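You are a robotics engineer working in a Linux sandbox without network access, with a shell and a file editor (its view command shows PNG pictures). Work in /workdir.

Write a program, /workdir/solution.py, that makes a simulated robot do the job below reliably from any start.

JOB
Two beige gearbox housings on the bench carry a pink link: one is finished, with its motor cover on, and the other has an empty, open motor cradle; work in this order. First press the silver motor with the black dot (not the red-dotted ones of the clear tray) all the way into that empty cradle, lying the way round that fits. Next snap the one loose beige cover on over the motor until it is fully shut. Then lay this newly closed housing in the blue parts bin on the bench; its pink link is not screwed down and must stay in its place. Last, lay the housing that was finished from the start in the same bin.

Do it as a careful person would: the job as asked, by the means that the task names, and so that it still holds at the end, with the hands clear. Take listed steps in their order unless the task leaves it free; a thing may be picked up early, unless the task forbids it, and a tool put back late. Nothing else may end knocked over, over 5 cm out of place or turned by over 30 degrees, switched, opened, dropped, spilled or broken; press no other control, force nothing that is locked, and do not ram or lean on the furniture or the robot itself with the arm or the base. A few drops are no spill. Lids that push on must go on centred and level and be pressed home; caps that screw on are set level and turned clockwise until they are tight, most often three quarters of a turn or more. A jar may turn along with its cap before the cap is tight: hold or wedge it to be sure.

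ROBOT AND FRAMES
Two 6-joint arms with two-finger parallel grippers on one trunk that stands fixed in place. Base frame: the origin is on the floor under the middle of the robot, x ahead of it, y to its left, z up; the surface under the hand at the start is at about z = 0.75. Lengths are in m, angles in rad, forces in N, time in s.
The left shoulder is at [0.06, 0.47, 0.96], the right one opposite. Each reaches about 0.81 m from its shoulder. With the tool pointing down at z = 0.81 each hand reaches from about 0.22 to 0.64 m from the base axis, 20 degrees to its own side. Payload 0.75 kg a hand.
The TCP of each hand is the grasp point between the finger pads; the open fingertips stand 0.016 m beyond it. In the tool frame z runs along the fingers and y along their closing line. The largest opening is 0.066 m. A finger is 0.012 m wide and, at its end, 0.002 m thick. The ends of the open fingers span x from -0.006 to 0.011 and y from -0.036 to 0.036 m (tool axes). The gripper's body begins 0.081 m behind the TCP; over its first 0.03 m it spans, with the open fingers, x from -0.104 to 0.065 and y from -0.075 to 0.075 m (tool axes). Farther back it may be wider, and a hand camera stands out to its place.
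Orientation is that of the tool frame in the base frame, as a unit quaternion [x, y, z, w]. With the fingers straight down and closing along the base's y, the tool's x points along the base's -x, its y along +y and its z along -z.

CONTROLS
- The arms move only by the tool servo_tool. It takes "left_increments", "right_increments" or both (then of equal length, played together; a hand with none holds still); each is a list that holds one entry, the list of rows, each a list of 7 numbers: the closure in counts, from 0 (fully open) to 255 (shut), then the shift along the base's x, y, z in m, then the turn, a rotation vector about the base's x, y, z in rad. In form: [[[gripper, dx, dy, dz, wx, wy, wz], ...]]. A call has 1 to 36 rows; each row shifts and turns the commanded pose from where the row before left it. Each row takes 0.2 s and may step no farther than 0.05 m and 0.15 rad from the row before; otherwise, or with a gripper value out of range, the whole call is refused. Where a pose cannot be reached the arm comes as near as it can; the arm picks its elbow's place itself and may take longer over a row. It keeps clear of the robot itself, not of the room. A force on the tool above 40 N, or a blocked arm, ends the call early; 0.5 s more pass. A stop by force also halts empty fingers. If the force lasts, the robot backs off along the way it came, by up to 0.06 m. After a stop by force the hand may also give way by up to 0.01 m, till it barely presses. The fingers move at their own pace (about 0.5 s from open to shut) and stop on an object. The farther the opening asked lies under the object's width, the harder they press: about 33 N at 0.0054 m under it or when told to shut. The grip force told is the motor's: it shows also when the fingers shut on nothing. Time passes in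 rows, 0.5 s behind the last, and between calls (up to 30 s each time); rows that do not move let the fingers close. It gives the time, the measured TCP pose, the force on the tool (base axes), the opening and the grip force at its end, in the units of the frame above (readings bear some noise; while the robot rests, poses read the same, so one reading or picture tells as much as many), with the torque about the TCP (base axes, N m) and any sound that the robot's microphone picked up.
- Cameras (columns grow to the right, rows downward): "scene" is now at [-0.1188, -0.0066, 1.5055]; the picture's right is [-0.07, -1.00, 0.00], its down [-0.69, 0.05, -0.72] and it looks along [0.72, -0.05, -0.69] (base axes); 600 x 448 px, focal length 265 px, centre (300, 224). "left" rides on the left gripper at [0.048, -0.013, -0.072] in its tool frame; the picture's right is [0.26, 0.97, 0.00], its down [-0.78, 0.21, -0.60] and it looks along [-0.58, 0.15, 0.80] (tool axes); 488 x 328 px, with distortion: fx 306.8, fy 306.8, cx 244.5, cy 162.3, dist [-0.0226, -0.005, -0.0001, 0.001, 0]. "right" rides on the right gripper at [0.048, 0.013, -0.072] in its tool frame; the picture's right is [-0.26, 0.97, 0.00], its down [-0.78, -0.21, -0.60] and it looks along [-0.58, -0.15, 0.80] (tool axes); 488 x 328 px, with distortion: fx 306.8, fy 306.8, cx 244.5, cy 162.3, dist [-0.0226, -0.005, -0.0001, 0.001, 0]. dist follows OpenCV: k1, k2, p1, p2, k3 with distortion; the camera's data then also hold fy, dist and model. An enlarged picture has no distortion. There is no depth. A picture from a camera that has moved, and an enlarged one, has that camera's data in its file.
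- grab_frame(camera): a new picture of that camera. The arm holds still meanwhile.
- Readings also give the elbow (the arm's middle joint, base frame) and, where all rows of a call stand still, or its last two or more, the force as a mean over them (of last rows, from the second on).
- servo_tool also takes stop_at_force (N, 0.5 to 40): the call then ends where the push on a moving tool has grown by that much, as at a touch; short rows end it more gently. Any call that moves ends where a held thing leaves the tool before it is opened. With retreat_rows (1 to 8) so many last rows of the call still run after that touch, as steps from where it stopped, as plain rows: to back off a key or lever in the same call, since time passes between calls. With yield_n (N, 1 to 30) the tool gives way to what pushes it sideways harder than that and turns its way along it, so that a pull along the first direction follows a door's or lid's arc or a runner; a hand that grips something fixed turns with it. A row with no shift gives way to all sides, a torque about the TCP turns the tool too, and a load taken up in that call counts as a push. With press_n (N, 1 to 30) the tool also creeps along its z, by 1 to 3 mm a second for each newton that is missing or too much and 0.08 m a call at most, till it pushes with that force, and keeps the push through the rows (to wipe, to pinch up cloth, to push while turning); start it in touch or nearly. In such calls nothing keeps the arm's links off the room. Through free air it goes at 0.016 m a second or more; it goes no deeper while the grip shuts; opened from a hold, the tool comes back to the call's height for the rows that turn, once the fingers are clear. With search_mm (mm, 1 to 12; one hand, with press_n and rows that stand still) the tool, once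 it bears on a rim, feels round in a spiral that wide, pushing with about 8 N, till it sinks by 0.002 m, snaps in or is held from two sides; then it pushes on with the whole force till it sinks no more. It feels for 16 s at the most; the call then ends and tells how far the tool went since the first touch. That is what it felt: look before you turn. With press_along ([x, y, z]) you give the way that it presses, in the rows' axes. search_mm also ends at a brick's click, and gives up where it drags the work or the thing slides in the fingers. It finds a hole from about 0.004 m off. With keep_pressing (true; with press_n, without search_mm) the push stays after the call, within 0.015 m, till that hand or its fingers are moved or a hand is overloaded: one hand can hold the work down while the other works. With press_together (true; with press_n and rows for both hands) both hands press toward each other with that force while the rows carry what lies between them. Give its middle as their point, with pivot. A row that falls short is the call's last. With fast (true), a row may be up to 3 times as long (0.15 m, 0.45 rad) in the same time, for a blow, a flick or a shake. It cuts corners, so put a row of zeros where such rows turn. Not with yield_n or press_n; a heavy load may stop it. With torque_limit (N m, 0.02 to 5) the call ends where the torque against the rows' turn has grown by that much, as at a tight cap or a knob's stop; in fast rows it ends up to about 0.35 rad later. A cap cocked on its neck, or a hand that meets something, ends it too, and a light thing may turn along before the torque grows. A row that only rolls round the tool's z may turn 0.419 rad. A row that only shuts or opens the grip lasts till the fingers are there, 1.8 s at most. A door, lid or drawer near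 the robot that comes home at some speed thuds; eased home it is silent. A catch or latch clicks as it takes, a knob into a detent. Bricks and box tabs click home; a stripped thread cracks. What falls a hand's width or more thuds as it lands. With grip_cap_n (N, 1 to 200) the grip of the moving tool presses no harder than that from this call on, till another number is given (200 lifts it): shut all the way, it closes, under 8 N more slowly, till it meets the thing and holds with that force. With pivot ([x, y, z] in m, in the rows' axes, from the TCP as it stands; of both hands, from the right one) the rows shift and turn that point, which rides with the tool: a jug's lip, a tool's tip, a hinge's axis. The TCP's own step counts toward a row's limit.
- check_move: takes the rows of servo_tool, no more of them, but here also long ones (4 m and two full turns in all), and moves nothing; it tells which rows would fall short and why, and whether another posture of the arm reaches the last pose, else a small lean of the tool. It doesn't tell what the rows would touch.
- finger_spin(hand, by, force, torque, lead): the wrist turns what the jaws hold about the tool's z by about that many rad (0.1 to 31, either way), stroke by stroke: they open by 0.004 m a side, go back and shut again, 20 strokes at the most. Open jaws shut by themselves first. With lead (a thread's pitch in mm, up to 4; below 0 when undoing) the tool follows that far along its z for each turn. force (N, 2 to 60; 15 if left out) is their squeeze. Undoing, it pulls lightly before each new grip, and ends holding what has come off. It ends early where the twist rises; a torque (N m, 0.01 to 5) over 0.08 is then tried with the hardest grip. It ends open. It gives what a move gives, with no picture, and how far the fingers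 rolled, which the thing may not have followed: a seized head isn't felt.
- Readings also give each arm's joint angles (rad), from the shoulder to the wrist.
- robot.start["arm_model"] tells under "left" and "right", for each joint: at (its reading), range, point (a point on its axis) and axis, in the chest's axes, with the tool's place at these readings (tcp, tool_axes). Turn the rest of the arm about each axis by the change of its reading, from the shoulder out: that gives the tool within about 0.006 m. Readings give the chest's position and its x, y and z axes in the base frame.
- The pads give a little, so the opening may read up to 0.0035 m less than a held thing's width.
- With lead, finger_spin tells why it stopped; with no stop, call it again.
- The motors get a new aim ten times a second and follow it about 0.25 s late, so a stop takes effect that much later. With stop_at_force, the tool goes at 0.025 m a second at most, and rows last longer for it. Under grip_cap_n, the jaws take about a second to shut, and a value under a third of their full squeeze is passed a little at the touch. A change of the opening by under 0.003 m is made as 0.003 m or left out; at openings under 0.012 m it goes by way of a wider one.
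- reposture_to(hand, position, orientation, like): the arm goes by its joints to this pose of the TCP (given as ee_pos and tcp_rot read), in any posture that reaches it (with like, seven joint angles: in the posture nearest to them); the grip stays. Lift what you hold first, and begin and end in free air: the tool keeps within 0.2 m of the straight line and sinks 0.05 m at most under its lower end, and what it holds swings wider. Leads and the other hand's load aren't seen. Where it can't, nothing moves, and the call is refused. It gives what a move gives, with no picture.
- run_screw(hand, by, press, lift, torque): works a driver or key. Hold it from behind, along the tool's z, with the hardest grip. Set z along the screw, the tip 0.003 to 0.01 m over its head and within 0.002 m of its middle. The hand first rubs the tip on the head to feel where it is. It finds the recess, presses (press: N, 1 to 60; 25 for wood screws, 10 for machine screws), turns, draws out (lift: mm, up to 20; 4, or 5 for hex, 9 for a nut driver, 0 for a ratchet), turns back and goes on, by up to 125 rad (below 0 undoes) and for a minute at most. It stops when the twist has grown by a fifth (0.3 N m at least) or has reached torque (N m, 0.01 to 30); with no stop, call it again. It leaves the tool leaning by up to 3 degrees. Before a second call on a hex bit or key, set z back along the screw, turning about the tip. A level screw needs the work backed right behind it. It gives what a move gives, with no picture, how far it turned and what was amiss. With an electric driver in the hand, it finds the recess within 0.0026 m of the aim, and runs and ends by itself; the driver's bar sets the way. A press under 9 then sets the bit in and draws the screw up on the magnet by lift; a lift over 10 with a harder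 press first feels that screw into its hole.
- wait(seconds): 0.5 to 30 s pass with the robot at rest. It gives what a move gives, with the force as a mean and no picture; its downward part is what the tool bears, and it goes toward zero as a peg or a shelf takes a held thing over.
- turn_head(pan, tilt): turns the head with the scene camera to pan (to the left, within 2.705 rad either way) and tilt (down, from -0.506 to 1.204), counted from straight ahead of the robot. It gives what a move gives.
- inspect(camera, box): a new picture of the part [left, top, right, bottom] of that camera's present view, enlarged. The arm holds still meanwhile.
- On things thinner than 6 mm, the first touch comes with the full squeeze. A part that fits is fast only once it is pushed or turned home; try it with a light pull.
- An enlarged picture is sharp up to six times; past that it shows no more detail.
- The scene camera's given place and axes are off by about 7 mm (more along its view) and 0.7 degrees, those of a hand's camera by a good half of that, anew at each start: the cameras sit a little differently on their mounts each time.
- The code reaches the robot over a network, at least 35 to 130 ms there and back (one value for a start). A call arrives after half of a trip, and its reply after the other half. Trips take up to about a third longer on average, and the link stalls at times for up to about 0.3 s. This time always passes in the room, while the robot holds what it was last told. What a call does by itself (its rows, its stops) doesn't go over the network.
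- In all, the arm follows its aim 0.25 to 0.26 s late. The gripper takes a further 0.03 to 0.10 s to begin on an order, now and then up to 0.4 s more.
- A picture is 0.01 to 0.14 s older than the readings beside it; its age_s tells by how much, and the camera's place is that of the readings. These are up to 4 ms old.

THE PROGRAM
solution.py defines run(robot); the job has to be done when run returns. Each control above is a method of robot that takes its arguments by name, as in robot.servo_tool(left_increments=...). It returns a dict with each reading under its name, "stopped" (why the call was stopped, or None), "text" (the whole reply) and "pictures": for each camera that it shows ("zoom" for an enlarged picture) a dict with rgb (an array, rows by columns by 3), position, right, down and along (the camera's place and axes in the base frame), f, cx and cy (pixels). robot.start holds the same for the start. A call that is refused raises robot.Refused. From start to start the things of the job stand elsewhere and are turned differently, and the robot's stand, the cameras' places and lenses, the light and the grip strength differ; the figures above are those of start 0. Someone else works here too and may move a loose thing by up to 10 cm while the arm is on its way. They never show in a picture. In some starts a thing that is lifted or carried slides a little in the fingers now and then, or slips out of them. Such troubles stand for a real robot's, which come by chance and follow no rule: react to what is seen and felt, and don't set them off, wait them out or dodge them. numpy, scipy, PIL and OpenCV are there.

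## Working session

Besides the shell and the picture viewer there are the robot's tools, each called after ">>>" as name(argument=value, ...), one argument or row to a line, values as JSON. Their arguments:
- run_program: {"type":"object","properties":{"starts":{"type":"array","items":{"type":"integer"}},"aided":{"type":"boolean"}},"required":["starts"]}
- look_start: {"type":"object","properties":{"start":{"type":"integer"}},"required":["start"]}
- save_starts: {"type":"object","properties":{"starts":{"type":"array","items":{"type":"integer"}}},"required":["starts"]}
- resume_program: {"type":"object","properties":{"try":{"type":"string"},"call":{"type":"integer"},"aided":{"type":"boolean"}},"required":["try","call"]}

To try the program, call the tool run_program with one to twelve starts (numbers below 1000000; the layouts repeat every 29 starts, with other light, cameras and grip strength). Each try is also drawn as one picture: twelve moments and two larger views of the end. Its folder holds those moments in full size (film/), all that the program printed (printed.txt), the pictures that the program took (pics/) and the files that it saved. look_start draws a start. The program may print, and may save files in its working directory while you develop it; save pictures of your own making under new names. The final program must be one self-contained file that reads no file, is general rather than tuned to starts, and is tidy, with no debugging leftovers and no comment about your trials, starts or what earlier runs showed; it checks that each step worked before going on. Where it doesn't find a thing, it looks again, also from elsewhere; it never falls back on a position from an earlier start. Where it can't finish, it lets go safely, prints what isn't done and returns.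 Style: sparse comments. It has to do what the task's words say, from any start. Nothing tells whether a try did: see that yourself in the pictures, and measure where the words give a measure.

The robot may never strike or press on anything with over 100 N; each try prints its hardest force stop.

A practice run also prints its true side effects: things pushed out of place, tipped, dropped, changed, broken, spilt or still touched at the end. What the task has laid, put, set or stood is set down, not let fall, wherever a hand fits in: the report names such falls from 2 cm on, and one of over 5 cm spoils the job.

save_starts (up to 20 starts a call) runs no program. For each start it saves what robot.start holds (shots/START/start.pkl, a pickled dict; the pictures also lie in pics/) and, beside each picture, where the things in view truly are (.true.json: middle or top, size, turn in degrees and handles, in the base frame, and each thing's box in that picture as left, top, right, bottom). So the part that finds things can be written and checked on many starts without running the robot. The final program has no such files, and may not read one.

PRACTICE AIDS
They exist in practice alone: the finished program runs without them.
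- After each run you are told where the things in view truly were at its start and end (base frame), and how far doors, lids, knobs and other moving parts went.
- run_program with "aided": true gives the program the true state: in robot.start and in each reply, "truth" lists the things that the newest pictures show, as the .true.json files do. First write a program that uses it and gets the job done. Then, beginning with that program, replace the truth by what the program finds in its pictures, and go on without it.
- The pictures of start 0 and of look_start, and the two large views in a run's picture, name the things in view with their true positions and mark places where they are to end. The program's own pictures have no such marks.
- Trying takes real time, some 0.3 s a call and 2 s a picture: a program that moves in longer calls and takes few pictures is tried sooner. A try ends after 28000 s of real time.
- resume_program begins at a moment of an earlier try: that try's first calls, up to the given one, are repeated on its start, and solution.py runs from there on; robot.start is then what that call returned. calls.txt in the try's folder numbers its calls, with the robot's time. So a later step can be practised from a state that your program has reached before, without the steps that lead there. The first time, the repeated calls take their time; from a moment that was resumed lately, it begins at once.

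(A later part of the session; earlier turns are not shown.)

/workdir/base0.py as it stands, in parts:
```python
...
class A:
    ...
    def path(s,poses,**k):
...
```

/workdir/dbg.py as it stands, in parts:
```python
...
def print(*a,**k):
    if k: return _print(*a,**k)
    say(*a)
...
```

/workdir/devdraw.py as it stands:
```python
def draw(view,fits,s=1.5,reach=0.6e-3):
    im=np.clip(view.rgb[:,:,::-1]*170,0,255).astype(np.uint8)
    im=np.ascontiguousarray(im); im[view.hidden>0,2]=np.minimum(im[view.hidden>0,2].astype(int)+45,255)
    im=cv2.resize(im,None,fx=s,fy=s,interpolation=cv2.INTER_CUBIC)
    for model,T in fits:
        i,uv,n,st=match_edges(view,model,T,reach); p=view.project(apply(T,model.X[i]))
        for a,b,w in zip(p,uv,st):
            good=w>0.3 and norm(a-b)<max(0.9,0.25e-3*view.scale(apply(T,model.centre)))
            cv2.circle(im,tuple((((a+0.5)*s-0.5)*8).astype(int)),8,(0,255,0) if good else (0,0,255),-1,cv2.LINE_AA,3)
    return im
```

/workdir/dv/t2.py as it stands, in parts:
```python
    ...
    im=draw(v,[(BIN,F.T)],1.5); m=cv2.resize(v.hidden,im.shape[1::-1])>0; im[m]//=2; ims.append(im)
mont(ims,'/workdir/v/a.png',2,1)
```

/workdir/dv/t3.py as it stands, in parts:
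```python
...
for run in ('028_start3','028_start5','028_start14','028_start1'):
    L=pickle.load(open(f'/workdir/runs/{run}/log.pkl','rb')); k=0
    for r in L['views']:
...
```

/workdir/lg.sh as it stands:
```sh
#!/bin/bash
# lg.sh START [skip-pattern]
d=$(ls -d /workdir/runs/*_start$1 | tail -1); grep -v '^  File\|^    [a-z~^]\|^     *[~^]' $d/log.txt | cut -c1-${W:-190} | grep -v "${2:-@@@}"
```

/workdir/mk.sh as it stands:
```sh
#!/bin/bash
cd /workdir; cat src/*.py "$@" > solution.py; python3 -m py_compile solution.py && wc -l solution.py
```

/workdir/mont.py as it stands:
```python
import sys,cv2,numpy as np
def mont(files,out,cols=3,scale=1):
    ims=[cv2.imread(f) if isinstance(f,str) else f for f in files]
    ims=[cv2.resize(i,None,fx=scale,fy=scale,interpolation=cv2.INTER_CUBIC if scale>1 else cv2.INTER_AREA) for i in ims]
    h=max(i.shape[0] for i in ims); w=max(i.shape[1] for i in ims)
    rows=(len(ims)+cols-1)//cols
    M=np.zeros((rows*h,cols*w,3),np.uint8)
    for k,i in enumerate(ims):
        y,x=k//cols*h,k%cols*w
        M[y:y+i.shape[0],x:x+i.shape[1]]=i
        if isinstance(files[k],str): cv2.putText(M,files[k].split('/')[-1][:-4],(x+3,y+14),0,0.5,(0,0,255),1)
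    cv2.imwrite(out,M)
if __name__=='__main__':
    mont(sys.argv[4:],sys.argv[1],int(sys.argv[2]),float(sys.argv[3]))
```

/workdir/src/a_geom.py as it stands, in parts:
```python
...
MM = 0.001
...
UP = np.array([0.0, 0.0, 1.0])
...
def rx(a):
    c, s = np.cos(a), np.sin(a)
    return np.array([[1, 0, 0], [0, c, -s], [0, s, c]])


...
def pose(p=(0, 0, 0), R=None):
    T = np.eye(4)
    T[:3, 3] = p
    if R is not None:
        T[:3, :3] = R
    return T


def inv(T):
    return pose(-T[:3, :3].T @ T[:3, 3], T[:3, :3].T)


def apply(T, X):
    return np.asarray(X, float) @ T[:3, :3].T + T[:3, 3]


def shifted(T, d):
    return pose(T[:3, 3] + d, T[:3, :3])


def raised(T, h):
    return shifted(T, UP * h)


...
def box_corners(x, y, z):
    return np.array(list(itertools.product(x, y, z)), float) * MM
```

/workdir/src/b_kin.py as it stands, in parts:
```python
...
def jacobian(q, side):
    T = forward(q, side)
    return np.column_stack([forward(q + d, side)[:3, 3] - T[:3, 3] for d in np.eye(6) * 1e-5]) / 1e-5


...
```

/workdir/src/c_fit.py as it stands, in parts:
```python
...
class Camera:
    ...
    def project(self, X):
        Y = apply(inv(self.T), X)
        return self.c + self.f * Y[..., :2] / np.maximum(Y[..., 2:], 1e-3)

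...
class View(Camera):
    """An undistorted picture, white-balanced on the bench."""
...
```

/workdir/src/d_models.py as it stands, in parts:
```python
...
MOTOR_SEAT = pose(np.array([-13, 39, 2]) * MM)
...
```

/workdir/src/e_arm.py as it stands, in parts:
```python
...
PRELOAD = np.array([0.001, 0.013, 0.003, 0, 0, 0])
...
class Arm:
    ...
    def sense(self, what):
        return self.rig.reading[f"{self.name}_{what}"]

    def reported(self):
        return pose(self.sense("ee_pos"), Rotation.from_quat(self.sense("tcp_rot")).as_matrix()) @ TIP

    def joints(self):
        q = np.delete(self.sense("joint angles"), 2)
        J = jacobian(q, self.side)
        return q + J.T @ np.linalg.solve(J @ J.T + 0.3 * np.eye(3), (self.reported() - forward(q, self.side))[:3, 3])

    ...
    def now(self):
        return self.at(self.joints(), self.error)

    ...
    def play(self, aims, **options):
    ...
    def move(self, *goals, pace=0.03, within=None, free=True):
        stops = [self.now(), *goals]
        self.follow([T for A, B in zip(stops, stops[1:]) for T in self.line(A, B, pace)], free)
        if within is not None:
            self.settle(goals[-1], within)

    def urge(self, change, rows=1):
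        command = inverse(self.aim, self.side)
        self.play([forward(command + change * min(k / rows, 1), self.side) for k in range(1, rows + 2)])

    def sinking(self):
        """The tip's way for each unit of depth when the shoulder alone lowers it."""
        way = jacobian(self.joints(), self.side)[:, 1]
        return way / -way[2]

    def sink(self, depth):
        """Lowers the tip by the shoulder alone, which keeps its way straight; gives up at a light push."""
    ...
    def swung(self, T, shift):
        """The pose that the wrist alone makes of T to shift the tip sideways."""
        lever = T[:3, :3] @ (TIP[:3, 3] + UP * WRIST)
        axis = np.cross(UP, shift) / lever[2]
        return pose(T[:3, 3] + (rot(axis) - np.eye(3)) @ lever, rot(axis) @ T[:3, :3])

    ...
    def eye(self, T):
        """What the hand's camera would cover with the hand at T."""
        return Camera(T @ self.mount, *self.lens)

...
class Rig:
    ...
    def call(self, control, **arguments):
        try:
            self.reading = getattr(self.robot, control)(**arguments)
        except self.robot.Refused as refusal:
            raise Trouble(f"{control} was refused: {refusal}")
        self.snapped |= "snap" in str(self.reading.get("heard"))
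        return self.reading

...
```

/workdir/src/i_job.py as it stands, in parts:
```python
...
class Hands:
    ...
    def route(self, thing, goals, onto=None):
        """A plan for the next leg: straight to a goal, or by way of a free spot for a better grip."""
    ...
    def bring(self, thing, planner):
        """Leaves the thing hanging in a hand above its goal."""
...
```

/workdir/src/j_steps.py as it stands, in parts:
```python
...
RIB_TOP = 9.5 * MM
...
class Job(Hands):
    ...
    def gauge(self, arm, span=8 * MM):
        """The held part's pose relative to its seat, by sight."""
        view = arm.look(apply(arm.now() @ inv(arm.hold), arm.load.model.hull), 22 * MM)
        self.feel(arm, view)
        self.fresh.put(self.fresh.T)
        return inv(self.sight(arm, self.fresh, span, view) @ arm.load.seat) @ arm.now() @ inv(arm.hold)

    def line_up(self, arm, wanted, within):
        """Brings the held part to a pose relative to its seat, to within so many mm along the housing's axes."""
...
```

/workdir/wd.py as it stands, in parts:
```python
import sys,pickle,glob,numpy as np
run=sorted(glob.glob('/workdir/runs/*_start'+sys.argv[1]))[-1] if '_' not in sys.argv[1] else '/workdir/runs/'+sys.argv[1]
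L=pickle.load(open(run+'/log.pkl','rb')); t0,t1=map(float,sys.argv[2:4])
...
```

```bash
cd /workdir && for s in 1 14 37 51; do echo "== $s"; ./lg.sh $s 'identify\|true_up\|feel \|sight \|bear_on\|detour\|DONE' | cut -c1-130 | head -70; done
```

```text
== 1
  73.9 route motor right cost 4.0 tilt 7 lean 0.0 w20 -> (350.1 -89.3 761.5 | 2.0 t7.2) last=True 
  82.5 take TROUBLE the motor is not where it was v20 MOTOR 0.00/243
  82.5 seat_motor TROUBLE the motor is not where it was v20 MOTOR 0.00/243
  82.5 the motor is not where it was
 123.4 route motor none last=True 
 123.4 take TROUBLE there is no way to move the motor v45 MOTOR 0.78/277
 123.4 seat_motor TROUBLE there is no way to move the motor v45 MOTOR 0.78/277
 123.4 there is no way to move the motor
 173.9 route motor none last=True 
 173.9 take TROUBLE there is no way to move the motor v76 MOTOR 0.78/277
 173.9 seat_motor TROUBLE there is no way to move the motor v76 MOTOR 0.78/277
 173.9 there is no way to move the motor
 217.0 route motor none last=True 
 217.0 take TROUBLE there is no way to move the motor v105 MOTOR 0.75/277
 217.0 seat_motor TROUBLE there is no way to move the motor v105 MOTOR 0.75/277
 217.0 there is no way to move the motor
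 217.0 not done: seat_motor
== 14
  22.6 the housing with the loose link is not where it was
  97.2 route motor right cost 3.9 tilt 0 lean 0.0 w20 -> (273.5 -35.0 761.5 | 18.9 t7.2) last=True 
 121.8 take motor width 0.0189 hold (0.1 -0.5 5.9 | 121.0 t0.2) 
 126.5 gauge [-1.5 -4.3 58.8] [ 6.7  0.6 -0.1] H(298.8 -66.3 750.4 | 18.8 t0.0) v28 MOTOR 0.94/181 HOUSING_OPEN 0.96/131 
 135.1 gauge [ 1.8  4.8 15.1] [ 8.3  0.  -0.3] H(298.8 -65.8 750.3 | 18.9 t0.0) v29 MOTOR 0.95/181 HOUSING_OPEN 0.89/114 
 135.1 line_up wanted [ 1.2  4.2 14.9] [ 8. -0. -0.] 
 141.8 gauge [0.1 2.7 9.9] [ 7.8  0.6 -0.5] H(299.1 -65.9 750.1 | 18.9 t0.0) v30 MOTOR 0.95/181 HOUSING_OPEN 0.93/99 
 144.9 gauge [ 0.6 -0.3  9.2] [ 6.3  0.6 -1. ] H(299.8 -68.0 750.1 | 19.3 t0.0) v31 MOTOR 0.95/181 HOUSING_OPEN 0.91/99 
 153.7 gauge [0.1 0.1 7.7] [ 9.9 -0.1 -1. ] H(299.7 -68.6 750.1 | 19.3 t0.0) v32 MOTOR 0.95/187 HOUSING_OPEN 0.87/94 
 155.6 gauge [ 2.2  2.8 19.3] [ 9.9 -0.2 -0.6] H(300.0 -68.6 750.1 | 19.2 t0.0) v33 MOTOR 0.97/184 HOUSING_OPEN 0.94/115 
 171.4 gauge [ 1.6  4.1 14.8] [ 8.1  0.4 -0.3] H(299.8 -68.6 750.0 | 19.1 t0.0) v34 MOTOR 0.97/184 HOUSING_OPEN 0.89/112 
 171.4 line_up wanted [ 1.7  4.4 14.7] [ 8. -0.  0.] 
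 177.1 gauge [1.1 1.7 8.8] [ 7.6  0.8 -0.5] H(299.8 -68.4 750.1 | 19.3 t0.0) v35 MOTOR 0.94/186 HOUSING_OPEN 0.94/94 
 181.5 gauge [ 0.4 -0.3  8.6] [ 6.4  1.1 -0.8] H(300.6 -71.6 750.1 | 19.9 t0.0) v36 MOTOR 0.95/186 HOUSING_OPEN 0.89/96 
 194.5 gauge [1.  0.2 7.6] [ 9.2 -0.8 -1.7] H(301.3 -71.6 749.7 | 20.0 t0.0) v37 MOTOR 0.93/184 HOUSING_OPEN 0.89/93 
 196.3 gauge TROUBLE the housing with the loose link is not where it was v38 MOTOR 0.94/183 HOUSING_OPEN 0.34/106
 196.3 line_up TROUBLE the housing with the loose link is not where it was v38 MOTOR 0.94/183 HOUSING_OPEN 0.34/106
 196.3 seat_motor TROUBLE the housing with the loose link is not where it was v38 MOTOR 0.94/183 HOUSING_OPEN 0.34/106
 196.3 the housing with the loose link is not where it was
 216.6 lay right (422.5 -35.6 750.0 | -69.2 t0.0) 
 221.4 route motor right cost 3.8 tilt 0 lean 0.0 w20 -> (278.2 -34.2 761.5 | 14.3 t7.2) last=True 
 244.3 take motor width 0.0189 hold (-0.3 0.9 6.7 | 122.6 t0.2) 
 248.9 gauge [ 3.5  1.9 60.6] [ 7.2 -0.1 -1.7] H(299.5 -68.2 750.4 | 15.4 t0.0) v47 MOTOR 0.95/193 HOUSING_OPEN 0.92/122 
 253.4 gauge [ 0.3  2.7 16. ] [7.3 0.2 0.1] H(299.6 -67.8 750.1 | 15.3 t0.0) v48 MOTOR 0.95/191 HOUSING_OPEN 0.90/126 
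 255.7 gauge [ 1.5  4.  16. ] [ 7.7 -0.1  0.1] H(299.3 -67.8 750.0 | 15.5 t0.0) v49 MOTOR 0.96/192 HOUSING_OPEN 0.89/127 
 255.7 line_up wanted [ 1.   4.2 14.9] [ 8. -0.  0.] 
 264.5 gauge [-0.5  1.6  9.3] [7.1 0.3 0.2] H(299.5 -67.8 750.0 | 15.4 t0.0) v50 MOTOR 0.95/192 HOUSING_OPEN 0.94/98 
 269.1 gauge [-1.1 -0.4  8.9] [ 5.6  0.5 -0.7] H(300.1 -70.9 750.0 | 16.1 t0.0) v51 MOTOR 0.94/192 HOUSING_OPEN 0.88/93 
 276.0 gauge [-0.8 -0.1  7. ] [ 5.7  0.4 -0.6] H(300.1 -72.1 749.9 | 16.1 t0.0) v52 MOTOR 0.97/192 HOUSING_OPEN 0.88/92 
 278.9 leave 0.0218 
 280.1 examine motor right [-0.2 -0.5  1.9] [-0.5  0.  -0.4] snapped=False v53 HOUSING_OPEN 0.96/199 MOTOR 0.92/287 
 291.1 !! None ['heard: snap']
 294.1 examine motor right [-0.1 -0.6  0.8] [-0.7 -0.  -0.4] snapped=True v54 HOUSING_OPEN 0.95/232 MOTOR 0.91/280 
 294.1 route cover left cost 2.4 tilt -7 lean 0.0 w52 -> (288.7 -31.5 759.8 | 15.5 t0.0) last=True 
 314.2 take cover width 0.0512 hold (0.3 -7.6 6.8 | -92.0 t7.0) 
 318.1 gauge TROUBLE the cover does not sit right in the fingers v57 COVER 0.30/306
 318.1 line_up TROUBLE the cover does not sit right in the fingers v57 COVER 0.30/306
 318.1 snap_cover TROUBLE the cover does not sit right in the fingers v57 COVER 0.30/306
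 318.1 the cover does not sit right in the fingers
 338.9 lay left (436.9 117.3 750.0 | 89.9 t0.0) 
 343.3 route cover left cost 2.4 tilt -7 lean 0.0 w52 -> (290.5 -32.2 759.8 | 14.6 t0.0) last=True 
 362.1 take cover width 0.0512 hold (-0.2 -7.3 6.2 | -91.1 t6.9) 
 365.9 gauge TROUBLE the cover does not sit right in the fingers v65 COVER 0.34/307
 365.9 line_up TROUBLE the cover does not sit right in the fingers v65 COVER 0.34/307
 365.9 snap_cover TROUBLE the cover does not sit right in the fingers v65 COVER 0.34/307
 365.9 the cover does not sit right in the fingers
 387.8 lay left (437.7 118.4 750.0 | 90.1 t0.0) 
 392.2 route cover left cost 2.4 tilt -7 lean 0.0 w52 -> (290.4 -32.1 759.8 | 14.7 t0.0) last=True 
 404.6 take cover width 0.0512 hold (0.3 -7.0 7.7 | -90.7 t7.0) 
 408.4 gauge TROUBLE the cover does not sit right in the fingers v73 COVER 0.33/306
 408.4 line_up TROUBLE the cover does not sit right in the fingers v73 COVER 0.33/306
 408.4 snap_cover TROUBLE the cover does not sit right in the fingers v73 COVER 0.33/306
 408.4 the cover does not sit right in the fingers
 430.6 lay left (438.0 117.3 750.0 | 89.8 t0.0) 
 435.1 route cover left cost 2.4 tilt -7 lean 0.0 w52 -> (290.4 -32.1 759.8 | 14.7 t0.0) last=True 
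 452.6 take cover width 0.0512 hold (-0.3 -7.4 6.6 | -89.6 t6.8) 
 456.5 gauge TROUBLE the cover does not sit right in the fingers v81 COVER 0.29/306
 456.5 line_up TROUBLE the cover does not sit right in the fingers v81 COVER 0.29/306
 456.5 snap_cover TROUBLE the cover does not sit right in the fingers v81 COVER 0.29/306
 456.5 the cover does not sit right in the fingers
 456.5 not done: snap_cover
== 37
  66.0 route motor right cost 1.4 tilt 7 lean 0.0 w20 -> (304.3 -259.5 762.0 | 129.5 t7.2) last=True 
  92.8 take motor width 0.0187 hold (-1.1 0.3 5.5 | -89.1 t7.1) 
 100.5 gauge [-0.6  0.3 59.7] [-7.   0.  -0.3] H(326.3 -224.3 750.0 | 129.7 t0.0) v22 MOTOR 0.76/195 HOUSING_OPEN 0.96/234 
 107.9 gauge [-0.1 -5.8 15.3] [-7.8 -0.5  0.3] H(326.4 -224.5 749.9 | 129.6 t0.0) v23 MOTOR 0.79/195 HOUSING_OPEN 0.73/223 
 107.9 line_up wanted [-0.6 -5.3 14.5] [-8. -0.  0.] 
 115.5 gauge [-1.  -2.5 10.1] [-6.6  0.1  0.3] H(326.5 -224.5 750.0 | 129.5 t0.0) v24 MOTOR 0.80/195 HOUSING_OPEN 0.79/203 
 118.4 gauge [-1.8  0.8 10.3] [-4.9 -0.   1. ] H(324.9 -226.1 749.9 | 128.9 t0.0) v25 MOTOR 0.82/195 HOUSING_OPEN 0.80/180 
 128.1 gauge [-1.5  0.5  7.6] [ 0.  -0.5  1. ] H(324.2 -227.3 749.8 | 128.7 t0.0) v26 MOTOR 0.89/193 HOUSING_OPEN 0.78/174 
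 130.8 leave 0.0218 
 132.1 examine motor right [-1.3  1.5  7.2] [7.1 2.5 3.2] snapped=False v27 HOUSING_OPEN 0.93/268 MOTOR 0.93/301 
 139.4 examine motor right [-1.2  1.4  7.1] [6.6 1.3 3. ] snapped=False v28 HOUSING_OPEN 0.90/261 MOTOR 0.92/301 
 149.6 examine motor right [-1.1  1.4  7. ] [6.5 0.5 2.9] snapped=False v29 HOUSING_OPEN 0.90/251 MOTOR 0.92/280 
 179.7 lay right (330.0 -100.0 750.0 | 120.0 t0.0) 
 179.7 route motor right cost 1.0 tilt 7 lean 0.0 w20 -> (303.6 -260.7 761.3 | 128.9 t7.2) last=True 
 191.1 take motor width 0.0187 hold (0.3 0.0 6.0 | -90.6 t6.9) 
 196.5 gauge [ 0.8 -0.1 59.2] [-7.1 -0.4 -1.4] H(326.0 -224.9 749.9 | 130.7 t0.0) v33 MOTOR 0.76/197 HOUSING_OPEN 0.95/241 
 200.8 gauge [-0.4 -4.8 14.6] [-7.5 -0.4  0.5] H(326.2 -224.8 750.0 | 130.5 t0.0) v34 MOTOR 0.81/197 HOUSING_OPEN 0.76/215 
 200.8 line_up wanted [-0.5 -5.3 14.5] [-8.  0.  0.] 
 209.6 gauge [-0.7 -1.6  9.4] [-6.3 -0.7  0.4] H(326.0 -225.0 750.0 | 130.4 t0.0) v35 MOTOR 0.81/198 HOUSING_OPEN 0.80/191 
 214.0 gauge [-1.2  0.7  9.5] [-5.  -1.1  0.6] H(325.0 -226.0 749.9 | 130.3 t0.0) v36 MOTOR 0.84/195 HOUSING_OPEN 0.84/175 
 222.5 gauge TROUBLE the housing with the loose link is not where it was v37 MOTOR 0.83/194 HOUSING_OPEN 0.40/135
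 222.5 seat_motor TROUBLE the housing with the loose link is not where it was v37 MOTOR 0.83/194 HOUSING_OPEN 0.40/135
 222.5 the housing with the loose link is not where it was
 240.8 lay right (330.3 -99.4 750.0 | 119.7 t0.0) 
 245.2 route motor right cost 1.0 tilt 7 lean 0.0 w20 -> (301.0 -265.3 761.5 | 131.0 t7.2) last=True 
 267.4 take motor width 0.0187 hold (-0.8 1.8 3.3 | -86.7 t7.4) 
 272.8 gauge [-1.2  0.  60.1] [-7.3 -0.5  0.2] H(322.2 -229.5 750.2 | 130.8 t0.0) v46 MOTOR 0.77/190 HOUSING_OPEN 0.95/238 
 280.3 gauge [-1.  -5.3 14. ] [-7.4 -0.1 -0.2] H(322.5 -229.5 750.2 | 130.6 t0.0) v47 MOTOR 0.81/192 HOUSING_OPEN 0.75/206 
 280.3 line_up wanted [-0.7 -5.3 14.5] [-8. -0.  0.] 
 286.8 gauge [-1.2 -3.2  9.8] [-6.2  0.2 -0.1] H(322.3 -229.6 749.8 | 130.7 t0.0) v48 MOTOR 0.82/192 HOUSING_OPEN 0.78/189 
 289.7 gauge [-2.1  0.7 10.2] [-4.5  0.4  0.2] H(320.7 -231.5 749.9 | 129.9 t0.0) v49 MOTOR 0.83/193 HOUSING_OPEN 0.82/171 
 306.8 gauge [-1.7  0.3  8.1] [-2.6  0.   0.4] H(319.8 -232.8 749.6 | 130.0 t0.0) v50 MOTOR 0.88/193 HOUSING_OPEN 0.85/166 
 309.6 leave 0.0207 
 310.8 examine motor right [-3.9  2.1  7.4] [16.3 28.6  5.2] snapped=False v51 HOUSING_OPEN 0.90/270 MOTOR 0.89/276 
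 321.3 retake TROUBLE the fingers missed the motor v51 HOUSING_OPEN 0.90/270 MOTOR 0.89/276
 321.3 seat_motor TROUBLE the fingers missed the motor v51 HOUSING_OPEN 0.90/270 MOTOR 0.89/276
 321.3 the fingers missed the motor
 334.3 examine TROUBLE the housing with the loose link is not where it was v61 HOUSING_OPEN 0.88/257
 334.3 seat_motor TROUBLE the housing with the loose link is not where it was v61 HOUSING_OPEN 0.88/257
 334.3 the housing with the loose link is not where it was
 348.5 examine TROUBLE the housing with the loose link is not where it was v72 HOUSING_OPEN 0.89/253
 348.5 seat_motor TROUBLE the housing with the loose link is not where it was v72 HOUSING_OPEN 0.89/253
 348.5 the housing with the loose link is not where it was
 348.5 not done: seat_motor
== 51
 116.9 take housing  width 0.0426 hold (9.4 -40.5 13.1 | 179.0 t14.3) 
 134.0 lay right (290.0 -150.0 750.0 | -150.0 t0.0) 
 134.0 route motor left cost 2.5 tilt 0 lean 0.0 w20 -> (290.0 -0.0 750.0 | -90.0 t0.0) last=False cpu 3.5
 162.4 take motor width 0.0187 hold (-0.3 -0.8 4.0 | 4.7 t0.2) cpu 3.9
 176.5 lay left (290.0 -0.0 750.0 | -90.0 t0.0) 
 176.5 route motor right cost 1.2 tilt -7 lean 0.0 w20 -> (320.8 -177.3 761.5 | -150.0 t7.2) last=True 
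 203.9 take motor width 0.0187 hold (1.4 -0.5 4.0 | 86.5 t7.0) 
 209.8 gauge [ 1.7 -0.7 60.5] [-7.1  0.8 -0.5] H(292.8 -149.6 750.1 | -150.1 t0.0) v29 MOTOR 0.93/196 HOUSING_OPEN 0.97/111 
 217.5 gauge [-2.8 -2.4 14.9] [-7.8 -0.6  0.2] H(292.5 -149.3 750.1 | -150.1 t0.0) v30 MOTOR 0.93/194 HOUSING_OPEN 0.91/68 
 217.5 line_up wanted [-3.1 -3.6 14.6] [-8.  0. -0.] 
 229.7 gauge [ 0.5 -0.8  8.6] [-6.8 -1.5  0.1] H(292.0 -150.4 749.7 | -150.2 t0.0) v31 MOTOR 0.90/196 HOUSING_OPEN 0.96/76 
 232.9 gauge [-0.1 -0.3  9. ] [-6.6 -1.4  0. ] H(294.1 -152.6 749.7 | -150.3 t0.0) v32 MOTOR 0.93/197 HOUSING_OPEN 0.89/76 
 250.5 gauge [-0.8 -0.3  7.4] [-8.5 -1.1 -0.1] H(293.4 -153.1 750.5 | -150.2 t0.0) v33 MOTOR 0.91/191 HOUSING_OPEN 0.95/72 
 253.6 leave 0.0221 
 254.8 examine motor right [-0.2 -0.7  2.4] [-0.3  0.2  0.2] snapped=False v34 HOUSING_OPEN 0.93/215 MOTOR 0.91/280 
 267.7 !! None ['heard: snap']
 270.8 examine motor right [-0.2 -0.8  1.3] [-0.6  0.2  0.1] snapped=True v35 HOUSING_OPEN 0.95/223 MOTOR 0.86/280 
 270.8 route cover right cost 8.4 tilt 14 lean 0.0 w52 -> (316.8 -193.6 760.0 | -148.9 t0.0) last=True 
 286.0 take TROUBLE the right hand does not get to its place v36 COVER 0.95/313
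 286.0 snap_cover TROUBLE the right hand does not get to its place v36 COVER 0.95/313
 286.0 the right hand does not get to its place
 292.6 route cover right cost 8.3 tilt 20 lean 0.0 w52 -> (316.8 -192.8 759.8 | -148.2 t0.0) last=True 
 308.5 take cover width 0.0525 hold (0.2 -7.8 6.8 | 91.6 t20.2) 
 319.9 gauge [ 2.9  1.6 22.8] [1.  1.3 0.4] H(296.2 -156.3 750.1 | -148.2 t0.0) v44 COVER 0.86/270 HOUSING_OPEN 0.99/69 
 332.1 gauge [ 0.2 -0.5  7.1] [-0.6  0.5  0. ] H(296.1 -156.0 750.1 | -148.4 t0.0) v45 COVER 0.87/271 HOUSING_OPEN 1.00/66 
 332.1 line_up wanted [ 0.  -0.4  7. ] [0. 0. 0.] 
 335.4 leave 0.0593 
 338.5 examine cover right [ 0.1 -0.3 -0.6] [0.3 0.7 0.1] snapped=False v46 HOUSING_BASE 0.97/31 COVER 0.82/313 
 345.8 !! None ['heard: snap']
 350.4 examine TROUBLE the housing with the loose link is not where it was v47 HOUSING_BASE 0.27/38
 350.4 snap_cover TROUBLE the housing with the loose link is not where it was v47 HOUSING_BASE 0.27/38
 350.4 the housing with the loose link is not where it was
 364.5 examine cover right [-0.  -0.1 -0.6] [-1.6 -0.8  0.4] snapped=True v52 HOUSING_BASE 0.89/126 COVER 0.83/331 
 377.4 examine cover right [-0.  -0.3 -0.8] [-1.5 -0.5  0.1] snapped=True v53 HOUSING_BASE 0.94/149 COVER 0.82/343 
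 408.0 take blue bin width 0.0029 hold (1.0 97.8 60.9 | 112.6 t0.7) 
 414.2 slide_bin (460.4 -57.2 750.0 | 89.9 t0.0) -> (457.8 -56.1 750.0 | 89.8 t0.0) 
 414.2 glance (459.0 -55.2 750.1 | 90.6 t0.2) v61 BIN 0.51/338 
 414.2 route housing  right cost 2.2 tilt 7 lean 0.0 w52 -> (422.8 -60.0 754.0 | 179.8 t0.0) last=True 
 416.3 route housing  right cost 2.2 tilt 7 lean 0.0 w52 -> (422.9 -59.4 754.0 | 179.6 t0.0) last=True 
 432.9 take housing  width 0.051 hold (-0.7 -11.2 4.6 | 87.4 t6.9) 
 436.8 glance (459.5 -55.2 750.1 | 90.4 t0.4) v65 BIN 0.61/338 
 455.5 lay right (422.9 -59.4 754.0 | 179.6 t0.0) 
 455.5 glance (459.6 -55.8 750.1 | 89.8 t0.6) v68 BIN 0.65/338 
 455.5 route finished left cost 8.9 tilt 0 lean 0.0 w52 -> (290.0 50.0 750.0 | 0.0 t0.0) last=False cpu 9.1
 495.6 take finished width 0.051 hold (0.8 -10.6 5.1 | 145.0 t0.4) cpu 9.4
 514.8 lay left (290.0 50.0 750.0 | 0.0 t0.0) 
 514.8 route finished right cost 6.7 tilt 14 lean 0.0 w52 -> (492.9 -59.9 754.0 | -0.4 t0.0) last=True 
 526.2 route finished right cost 6.7 tilt 14 lean 0.0 w52 -> (492.7 -58.7 754.0 | -0.5 t0.0) last=True 
 542.9 take finished width 0.051 hold (0.2 -10.8 5.6 | -91.2 t14.2) 
 553.7 glance (459.5 -55.0 750.0 | 90.2 t0.5) v75 BIN 0.64/338 
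 566.1 lay right (492.7 -58.7 754.0 | -0.5 t0.0) 
 581.0 take blue bin width 0.0029 hold (0.6 98.6 57.9 | 133.1 t0.4) 
 587.0 slide_bin (518.2 -57.4 750.0 | 89.9 t0.0) -> (515.2 -52.9 750.0 | 90.2 t0.0) 
```

```bash
cd /workdir && cat dev.py | head -40; ./lg.sh 37 | head -24 | cut -c1-150; ./lg.sh 51 | grep -n "sight.*housing" | head -20 | cut -c1-150
```

```text
import glob,json,pickle,time,sys
for f in sorted(glob.glob('/workdir/src/*.py')): exec(compile(open(f).read(),f,'exec'))
from mont import mont
np.set_printoptions(precision=2,suppress=True,linewidth=200)
def loadpic(f):
    p=json.load(open(f[:-4]+'.json')); p['rgb']=cv2.imread(f)[:,:,::-1].copy(); return p
exec(open('/workdir/devdraw.py').read())
  10.2 identify blue bin True (560.1 -58.6 750.0 | 90.9 t0.0) v6 BIN 0.57/338 
  10.2 identify housing with the loose link True (325.8 -224.7 750.0 | 130.1 t0.0) v8 HOUSING_OPEN 0.92/527 HOUSING_SHUT 0.54/496 
  10.2 identify finished housing True (273.0 195.2 750.0 | -26.2 t0.0) v9 HOUSING_SHUT 0.82/499 HOUSING_OPEN 0.49/530 
  10.2 identify cover True (411.6 48.8 750.0 | 90.5 t0.0) v10 COVER 0.94/343 
  10.2 identify motor True (285.5 -111.9 750.0 | 8.3 t0.0) v11 MOTOR 0.86/281 
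  22.2 sight right housing  (326.3 -225.5 750.0 | 130.3 t0.2) v12 HOUSING_OPEN 0.81/375 
  28.4 sight right housing  (326.4 -225.1 750.0 | 129.8 t0.6) v13 HOUSING_OPEN 0.90/393 
  31.5 sight right housing  (327.1 -224.7 750.2 | 129.6 t0.2) v14 HOUSING_OPEN 0.95/369 
  38.0 sight right housing  (326.1 -224.6 750.5 | 129.5 t0.6) v15 HOUSING_OPEN 0.85/399 
  38.0 true_up right [ 0.8   0.29 -0.32 -4.28 -0.36  2.12] [-7.35  5.15 -1.21] 
  51.1 sight left finished (273.6 195.5 750.0 | -25.9 t0.0) v16 HOUSING_SHUT 0.88/415 
  54.5 sight left finished (273.9 195.6 749.8 | -26.7 t0.4) v17 HOUSING_SHUT 0.98/371 
  58.4 sight left finished (274.4 196.1 749.4 | -26.6 t0.4) v18 HOUSING_SHUT 0.97/370 
  66.0 sight left finished (273.5 195.2 750.3 | -26.8 t0.4) v19 HOUSING_SHUT 0.96/359 
  66.0 true_up left [-0.07 -0.08 -0.2  -0.08 -0.46 -2.44] [-9.93 -1.73 -0.8 ] 
  66.0 route motor right cost 1.4 tilt 7 lean 0.0 w20 -> (304.3 -259.5 762.0 | 129.5 t7.2) last=True 
  77.8 sight right motor (288.2 -111.2 751.1 | 8.0 t0.1) v20 MOTOR 0.93/246 
  82.6 sight right motor (288.3 -111.0 751.3 | 8.0 t0.6) v21 MOTOR 0.82/280 
  92.8 take motor width 0.0187 hold (-1.1 0.3 5.5 | -89.1 t7.1) 
 100.5 feel [-0.07  0.09 -0.33] [-0.56  0.21 -0.19] v22 MOTOR 0.76/195 
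 100.5 sight right housing  (326.3 -224.3 750.0 | 129.7 t0.4) v22 MOTOR 0.76/195 HOUSING_OPEN 0.96/234 
 100.5 gauge [-0.6  0.3 59.7] [-7.   0.  -0.3] H(326.3 -224.3 750.0 | 129.7 t0.0) v22 MOTOR 0.76/195 HOUSING_OPEN 0.96/234 
 107.9 feel [-0.06  0.13 -0.33] [-0.57  0.14 -0.29] v23 MOTOR 0.79/195 
 107.9 sight right housing  (326.4 -224.5 749.9 | 129.6 t0.1) v23 MOTOR 0.79/195 HOUSING_OPEN 0.73/223 
6:  24.9 sight right housing  (235.6 -151.1 750.1 | -169.8 t0.0) v13 HOUSING_OPEN 0.80/374 
7:  29.1 sight right housing  (235.2 -151.4 750.1 | -169.4 t0.1) v14 HOUSING_OPEN 0.93/361 
8:  35.5 sight right housing  (233.7 -151.1 750.1 | -169.7 t0.9) v15 HOUSING_OPEN 0.86/447 
9:  39.6 sight right housing  (234.1 -151.3 750.2 | -170.0 t0.2) v16 HOUSING_OPEN 0.83/402 
18:  81.9 sight right housing  (234.7 -151.3 749.5 | -169.9 t0.1) v21 HOUSING_OPEN 0.72/308 
19:  83.6 sight right housing  (234.4 -151.1 749.5 | -170.0 t0.2) v22 HOUSING_OPEN 0.88/227 
35: 209.8 sight right housing  (292.8 -149.6 750.1 | -150.1 t0.0) v29 MOTOR 0.93/196 HOUSING_OPEN 0.97/111 
38: 217.5 sight right housing  (292.5 -149.3 750.1 | -150.1 t0.1) v30 MOTOR 0.93/194 HOUSING_OPEN 0.91/68 
42: 229.7 sight right housing  (292.1 -150.4 749.7 | -150.2 t0.2) v31 MOTOR 0.90/196 HOUSING_OPEN 0.96/76 
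45: 232.9 sight right housing  (294.2 -152.6 749.7 | -150.3 t0.1) v32 MOTOR 0.93/197 HOUSING_OPEN 0.89/76 
48: 250.5 sight right housing  (293.4 -153.2 750.5 | -150.2 t0.2) v33 MOTOR 0.91/191 HOUSING_OPEN 0.95/72 
51: 254.8 sight right housing  (295.0 -156.8 750.0 | -148.9 t0.2) v34 HOUSING_OPEN 0.93/215 
57: 270.8 sight right housing  (294.9 -157.4 750.3 | -148.9 t0.3) v35 HOUSING_OPEN 0.95/223 
75: 319.9 sight right housing  (296.2 -156.3 750.1 | -148.2 t0.0) v44 COVER 0.86/270 HOUSING_OPEN 0.99/69 
78: 332.1 sight right housing  (296.1 -156.0 750.1 | -148.4 t0.1) v45 COVER 0.87/271 HOUSING_OPEN 1.00/66 
82: 338.5 sight right housing  (296.1 -156.6 750.1 | -148.4 t0.0) v46 HOUSING_BASE 0.97/31 
86: 350.4 sight TROUBLE the housing with the loose link is not where it was v47 HOUSING_BASE 0.27/38
94: 364.5 sight right housing  (296.0 -154.5 750.2 | -148.6 t0.3) v52 HOUSING_BASE 0.89/126 
99: 377.4 sight right housing  (295.8 -155.2 750.3 | -148.5 t0.3) v53 HOUSING_BASE 0.94/149 
115: 419.7 sight right housing  (295.3 -156.7 749.5 | -148.4 t0.4) v63 HOUSING_SHUT 0.94/357 
```

```bash
cd /workdir && cat > crop.py <<'E'
import sys; sys.path.insert(0,'/workdir')
from dev import *
import glob as G
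# crop.py size run:view ... : enlarged crops round the cradle
S=int(sys.argv[1]); ims=[]; cache={}
for a in sys.argv[2:]:
    s,n=a.split(':'); run=sorted(G.glob('/workdir/runs/*_start'+s))[-1] if '_' not in s else '/workdir/runs/'+s
    L=cache.setdefault(run,pickle.load(open(run+'/log.pkl','rb'))); r=L['views'][int(n)]; v=View(r,r['T'],r['white'])
    T=[r['fits'][k][0] for k in r['fits'] if k.startswith('HOUS')][0]
    uv=v.project(apply(T,box_corners((-27,1),(20,61),(2,14)))); c=(uv.min(0)+uv.max(0))/2; h=np.ptp(uv,axis=0).max()/2
    k=S/2/h; M=np.array([[k,0,S/2-k*c[0]],[0,k,S/2-k*c[1]]])
    im=cv2.warpAffine(np.ascontiguousarray(r['rgb'][:,:,::-1]),M,(S,S),flags=cv2.INTER_CUBIC)
    g=im.astype(np.float32); lo,hi=np.percentile(g,[1,99.5]); im=np.clip((g-lo)/(hi-lo)*255,0,255).astype(np.uint8)
    cam=apply(inv(T),v.T[:3,3])*1e3-[-13,39,10]
    cv2.putText(im,a+' cam %d %d %d'%tuple(cam),(4,18),0,0.6,(0,255,255),2); ims.append(im)
mont(ims,'/workdir/v/a.png',min(len(ims),max(1,1600//S)),1)
E
python3 crop.py 520 37:12 37:13 37:14 37:15 51:15 51:22
```

```text
(no output)
```

View /workdir/v/a.png

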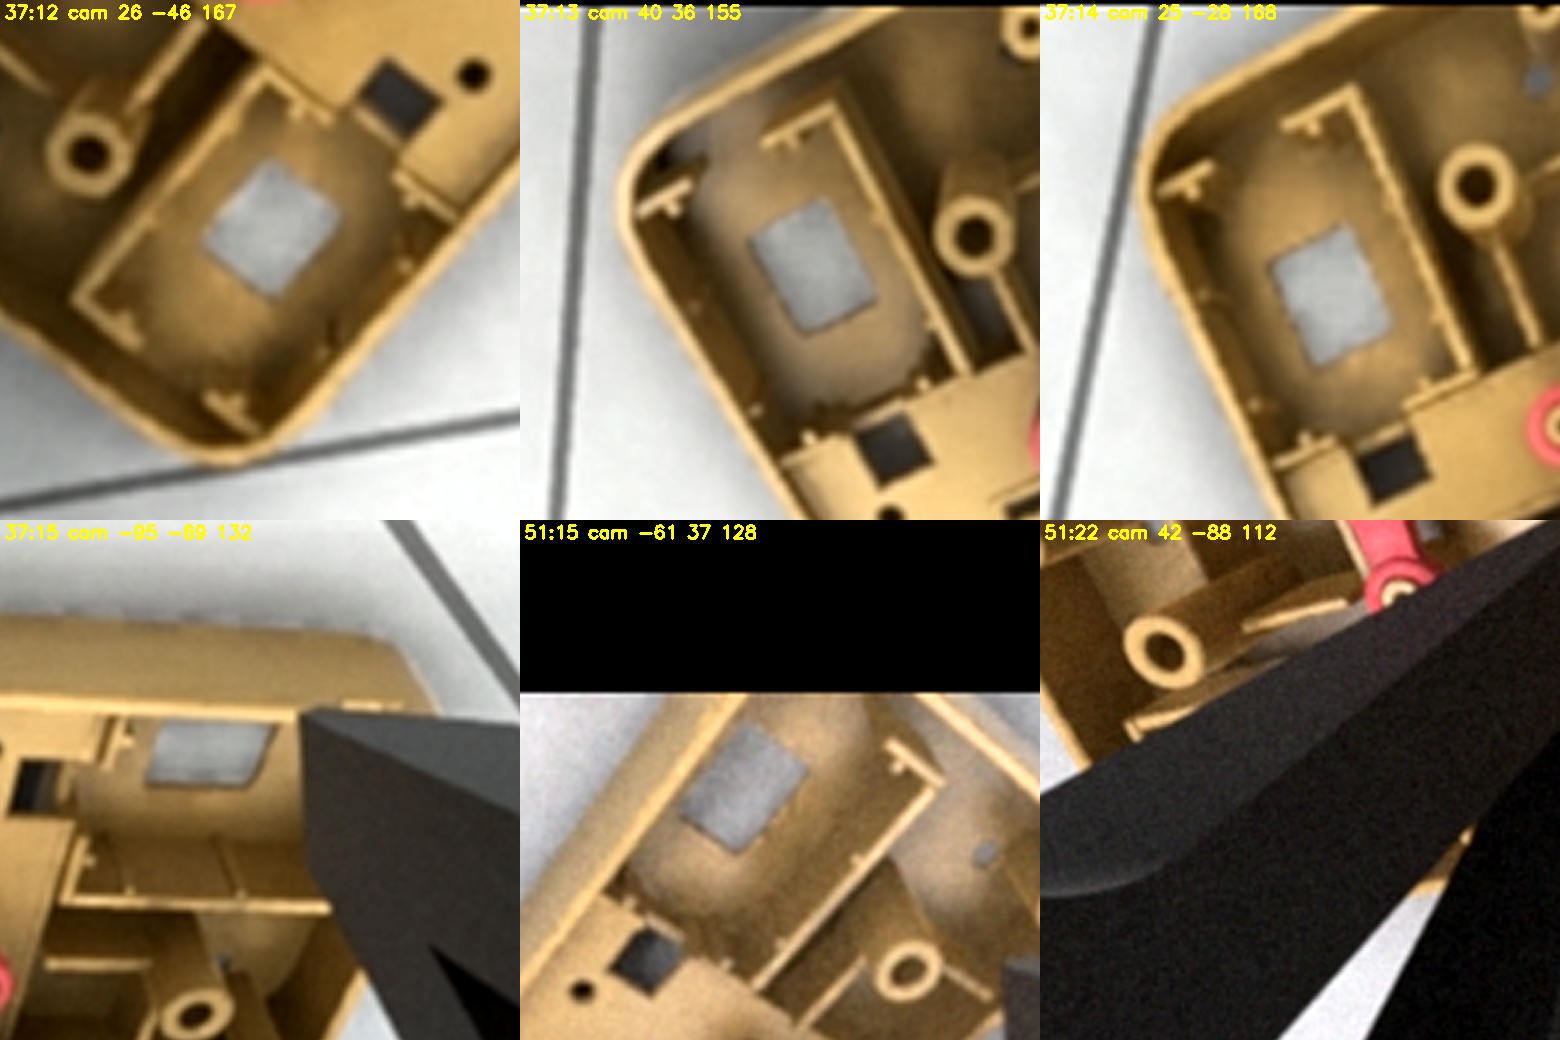

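```bash
cd /workdir && cp -r src src_bak2 && cat > exp7.py <<'E'

def _g(self,arm,tag):
    print('    ',tag); return self.gauge(arm,10*MM)
def _probe(self):
    part=self.motor
    arm,_=self.bring(part,lambda: self.route(part,lambda arm:[self.fresh.T@MOTOR_SEAT@pose(UP*RIB_TOP)],self.fresh))
    for mode,x,y,pitch,n in (('search',0,1.0,0,5),('scan',0,1.5,0,0),('search',0,-1.5,0,5),('scan',0,-2,0,0),('search',1,1.5,3,3),('scan',0,1.5,3,0),('scan',0,-2,-3,0)):
        print('=====',mode,x,y,pitch)
        T=self.fresh.T; sinking=arm.sinking(); drift=T[:3,0]*(sinking@T[:3,0])
        land=T@MOTOR_SEAT@pose(np.array([x,y,9.5])*MM,rx(np.radians(pitch)))
        hover=shifted(land,-(4*sinking+2.5*drift)*MM)
        off=self.line_up(arm,inv(T@MOTOR_SEAT)@hover,(0.7,0.7,1.2))
        if mode=='search':
            arm.sink(off[2,3]-10.5*MM); _g(self,arm,'low')
            before=arm.reported()
            r=self.rig.call('servo_tool',**{arm.name+'_increments':[[[255,0,0,0,0,0,0]]*2]},press_n=n,search_mm=3,press_along=[0,0,-1])
            print(r['text'][:700].replace('\n',' | ')); print('moved',(arm.reported()-before)[:3,3]*1e3,'lead before',(arm.aim-before)[:3,3]*1e3)
            arm.aim=arm.reported(); _g(self,arm,'searched')
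        else:
            arm.sink(off[2,3]-10.5*MM); off=_g(self,arm,'low')
            lever=-jacobian(arm.joints(),arm.side)[2,1]; z=arm.now()[2,3]
            arm.urge(np.eye(6)[1]*(PRELOAD[1]+4*MM/lever),3); arm.urge(np.zeros(6)); print('sank',(z-arm.now()[2,3])*1e3,arm.sense('mean force'))
            off=_g(self,arm,'landed'); way=-np.sign(y)*self.fresh.T[:3,1]
            for k in range(2):
                arm.play([arm.swung(arm.aim,way*2.5*MM*t) for t in (.2,.4,.6,.8,1,1)]); _g(self,arm,'scanned')
            arm.urge(-np.eye(6)[1]*PRELOAD[1])
        arm.move(raised(arm.now(),0.012),pace=0.006,free=False)
    raise SystemExit
Job.seat_motor=_probe
_run2=run
def run(robot):
    try: _run2(robot)
    except SystemExit: pass
E
./mk.sh dbg.py exp7.py
```

```text
1779 solution.py
```

>>> run_program(
  starts=[37,14],
)

```text
start 37: the program ran to its end; ended at 399 s after 238 calls; force stops 0; side effects: housing is still touched; suspect motor is still touched; picture: runs/030_start37/film.png
truly, at the start (base frame, m): black-dotted motor middle [0.29, -0.114, 0.757], turned 8.0 degrees; motor cradle of the housing with a loose link top [0.31, -0.258, 0.752], turned 130.0 degrees; housing with a loose link middle [0.328, -0.223, 0.761], turned 130.0 degrees; pin bin top [0.57, -0.06, 0.754], turned 90.0 degrees; closed motor housing middle [0.283, 0.198, 0.761], turned -27.0 degrees; motor cover middle [0.42, 0.05, 0.756], turned 90.0 degrees; crank link middle [0.302, 0.206, 0.767], turned -27.0 degrees; motor cover middle [0.299, 0.236, 0.767], turned -27.0 degrees; toy motor middle [0.285, 0.237, 0.759], turned -27.0 degrees; crank link middle [0.306, -0.223, 0.767], turned 130.0 degrees; bare housing middle [0.561, 0.196, 0.761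], turned 81.0 degrees; pin bin middle [0.57, -0.06, 0.787], turned 90.0 degrees; reject dish middle [0.54, -0.215, 0.762], turned 90.0 degrees; screw tray middle [0.615, 0.325, 0.758], turned 93.0 degrees; marker pen middle [0.61, -0.22, 0.759], turned 102.0 degrees
truly, at the end (base frame, m): black-dotted motor middle [0.311, -0.251, 0.766], turned 130.0 degrees; motor cradle of the housing with a loose link top [0.312, -0.251, 0.752], turned 129.0 degrees; housing with a loose link middle [0.33, -0.216, 0.761], turned 129.0 degrees; pin bin top [0.57, -0.06, 0.754], turned 90.0 degrees; closed motor housing middle [0.283, 0.198, 0.761], turned -27.0 degrees; reject dish middle [0.54, -0.215, 0.762], turned 90.0 degrees; motor cover middle [0.299, 0.236, 0.767], turned -27.0 degrees; toy motor middle [0.285, 0.237, 0.759], turned -27.0 degrees; marker pen middle [0.61, -0.22, 0.759], turned 102.0 degrees; bare housing middle [0.559, 0.447, 0.761], turned 94.0 degrees; crank link middle [0.302, 0.206, 0.767], turned -27.0 degrees; bare housing middle [0.564, 0.515, 0.761], turned 87.0 degrees; motor cover middle [0.42, 0.05, 0.756], turned 90.0 degrees; pin bin middle [0.57, -0.06, 0.787], turned 90.0 degrees; parts scale middle [0.595, -0.42, 0.759], turned 90.0 degrees; screw tray middle [0.615, 0.325, 0.758], turned 93.0 degrees

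start 14: the program ran to its end; ended at 379 s after 219 calls; force stops 0; side effects: link was pushed out of place; picture: runs/030_start14/film.png
truly, at the start (base frame, m): black-dotted motor middle [0.406, -0.051, 0.757], turned -70.0 degrees; motor cradle of the housing with a loose link top [0.262, -0.051, 0.752], turned 18.0 degrees; housing with a loose link middle [0.288, -0.08, 0.761], turned 18.0 degrees; pin bin top [0.573, 0.022, 0.754], turned 179.0 degrees; closed motor housing middle [0.344, 0.238, 0.761], turned -97.0 degrees; motor cover middle [0.385, 0.236, 0.767], turned -97.0 degrees; crank link middle [0.358, 0.223, 0.767], turned -97.0 degrees; washer-head screw middle [0.359, 0.233, 0.766], turned -97.0 degrees; toy motor middle [0.381, 0.249, 0.759], turned -97.0 degrees; motor cover middle [0.42, 0.1, 0.756], turned 90.0 degrees; bare housing middle [0.561, 0.246, 0.761], turned 81.0 degrees; reject dish middle [0.54, -0.165, 0.762], turned 90.0 degrees; pin bin middle [0.573, 0.022, 0.787], turned 179.0 degrees; marker pen middle [0.61, -0.17, 0.759], turned 102.0 degrees; screw tray middle [0.615, 0.375, 0.758], turned 93.0 degrees; bare housing middle [0.559, 0.497, 0.761], turned 94.0 degrees
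truly, at the end (base frame, m): black-dotted motor middle [0.401, -0.055, 0.765], turned -88.0 degrees; motor cradle of the housing with a loose link top [0.396, -0.057, 0.752], turned -57.0 degrees; housing with a loose link middle [0.374, -0.09, 0.761], turned -57.0 degrees; pin bin top [0.573, 0.022, 0.754], turned 179.0 degrees; closed motor housing middle [0.344, 0.238, 0.761], turned -97.0 degrees; crank link middle [0.382, -0.13, 0.752], turned -75.0 degrees; motor cover middle [0.42, 0.1, 0.756], turned 90.0 degrees; reject dish middle [0.54, -0.165, 0.762], turned 90.0 degrees; pin bin middle [0.573, 0.022, 0.787], turned 179.0 degrees; marker pen middle [0.61, -0.17, 0.759], turned 102.0 degrees; crank link middle [0.358, 0.223, 0.767], turned -97.0 degrees; washer-head screw middle [0.359, 0.233, 0.766], turned -97.0 degrees; toy motor middle [0.381, 0.249, 0.759], turned -97.0 degrees; motor cover middle [0.385, 0.236, 0.767], turned -97.0 degrees; bare housing middle [0.559, 0.497, 0.761], turned 94.0 degrees; bare housing middle [0.564, 0.565, 0.761], turned 87.0 degrees
```

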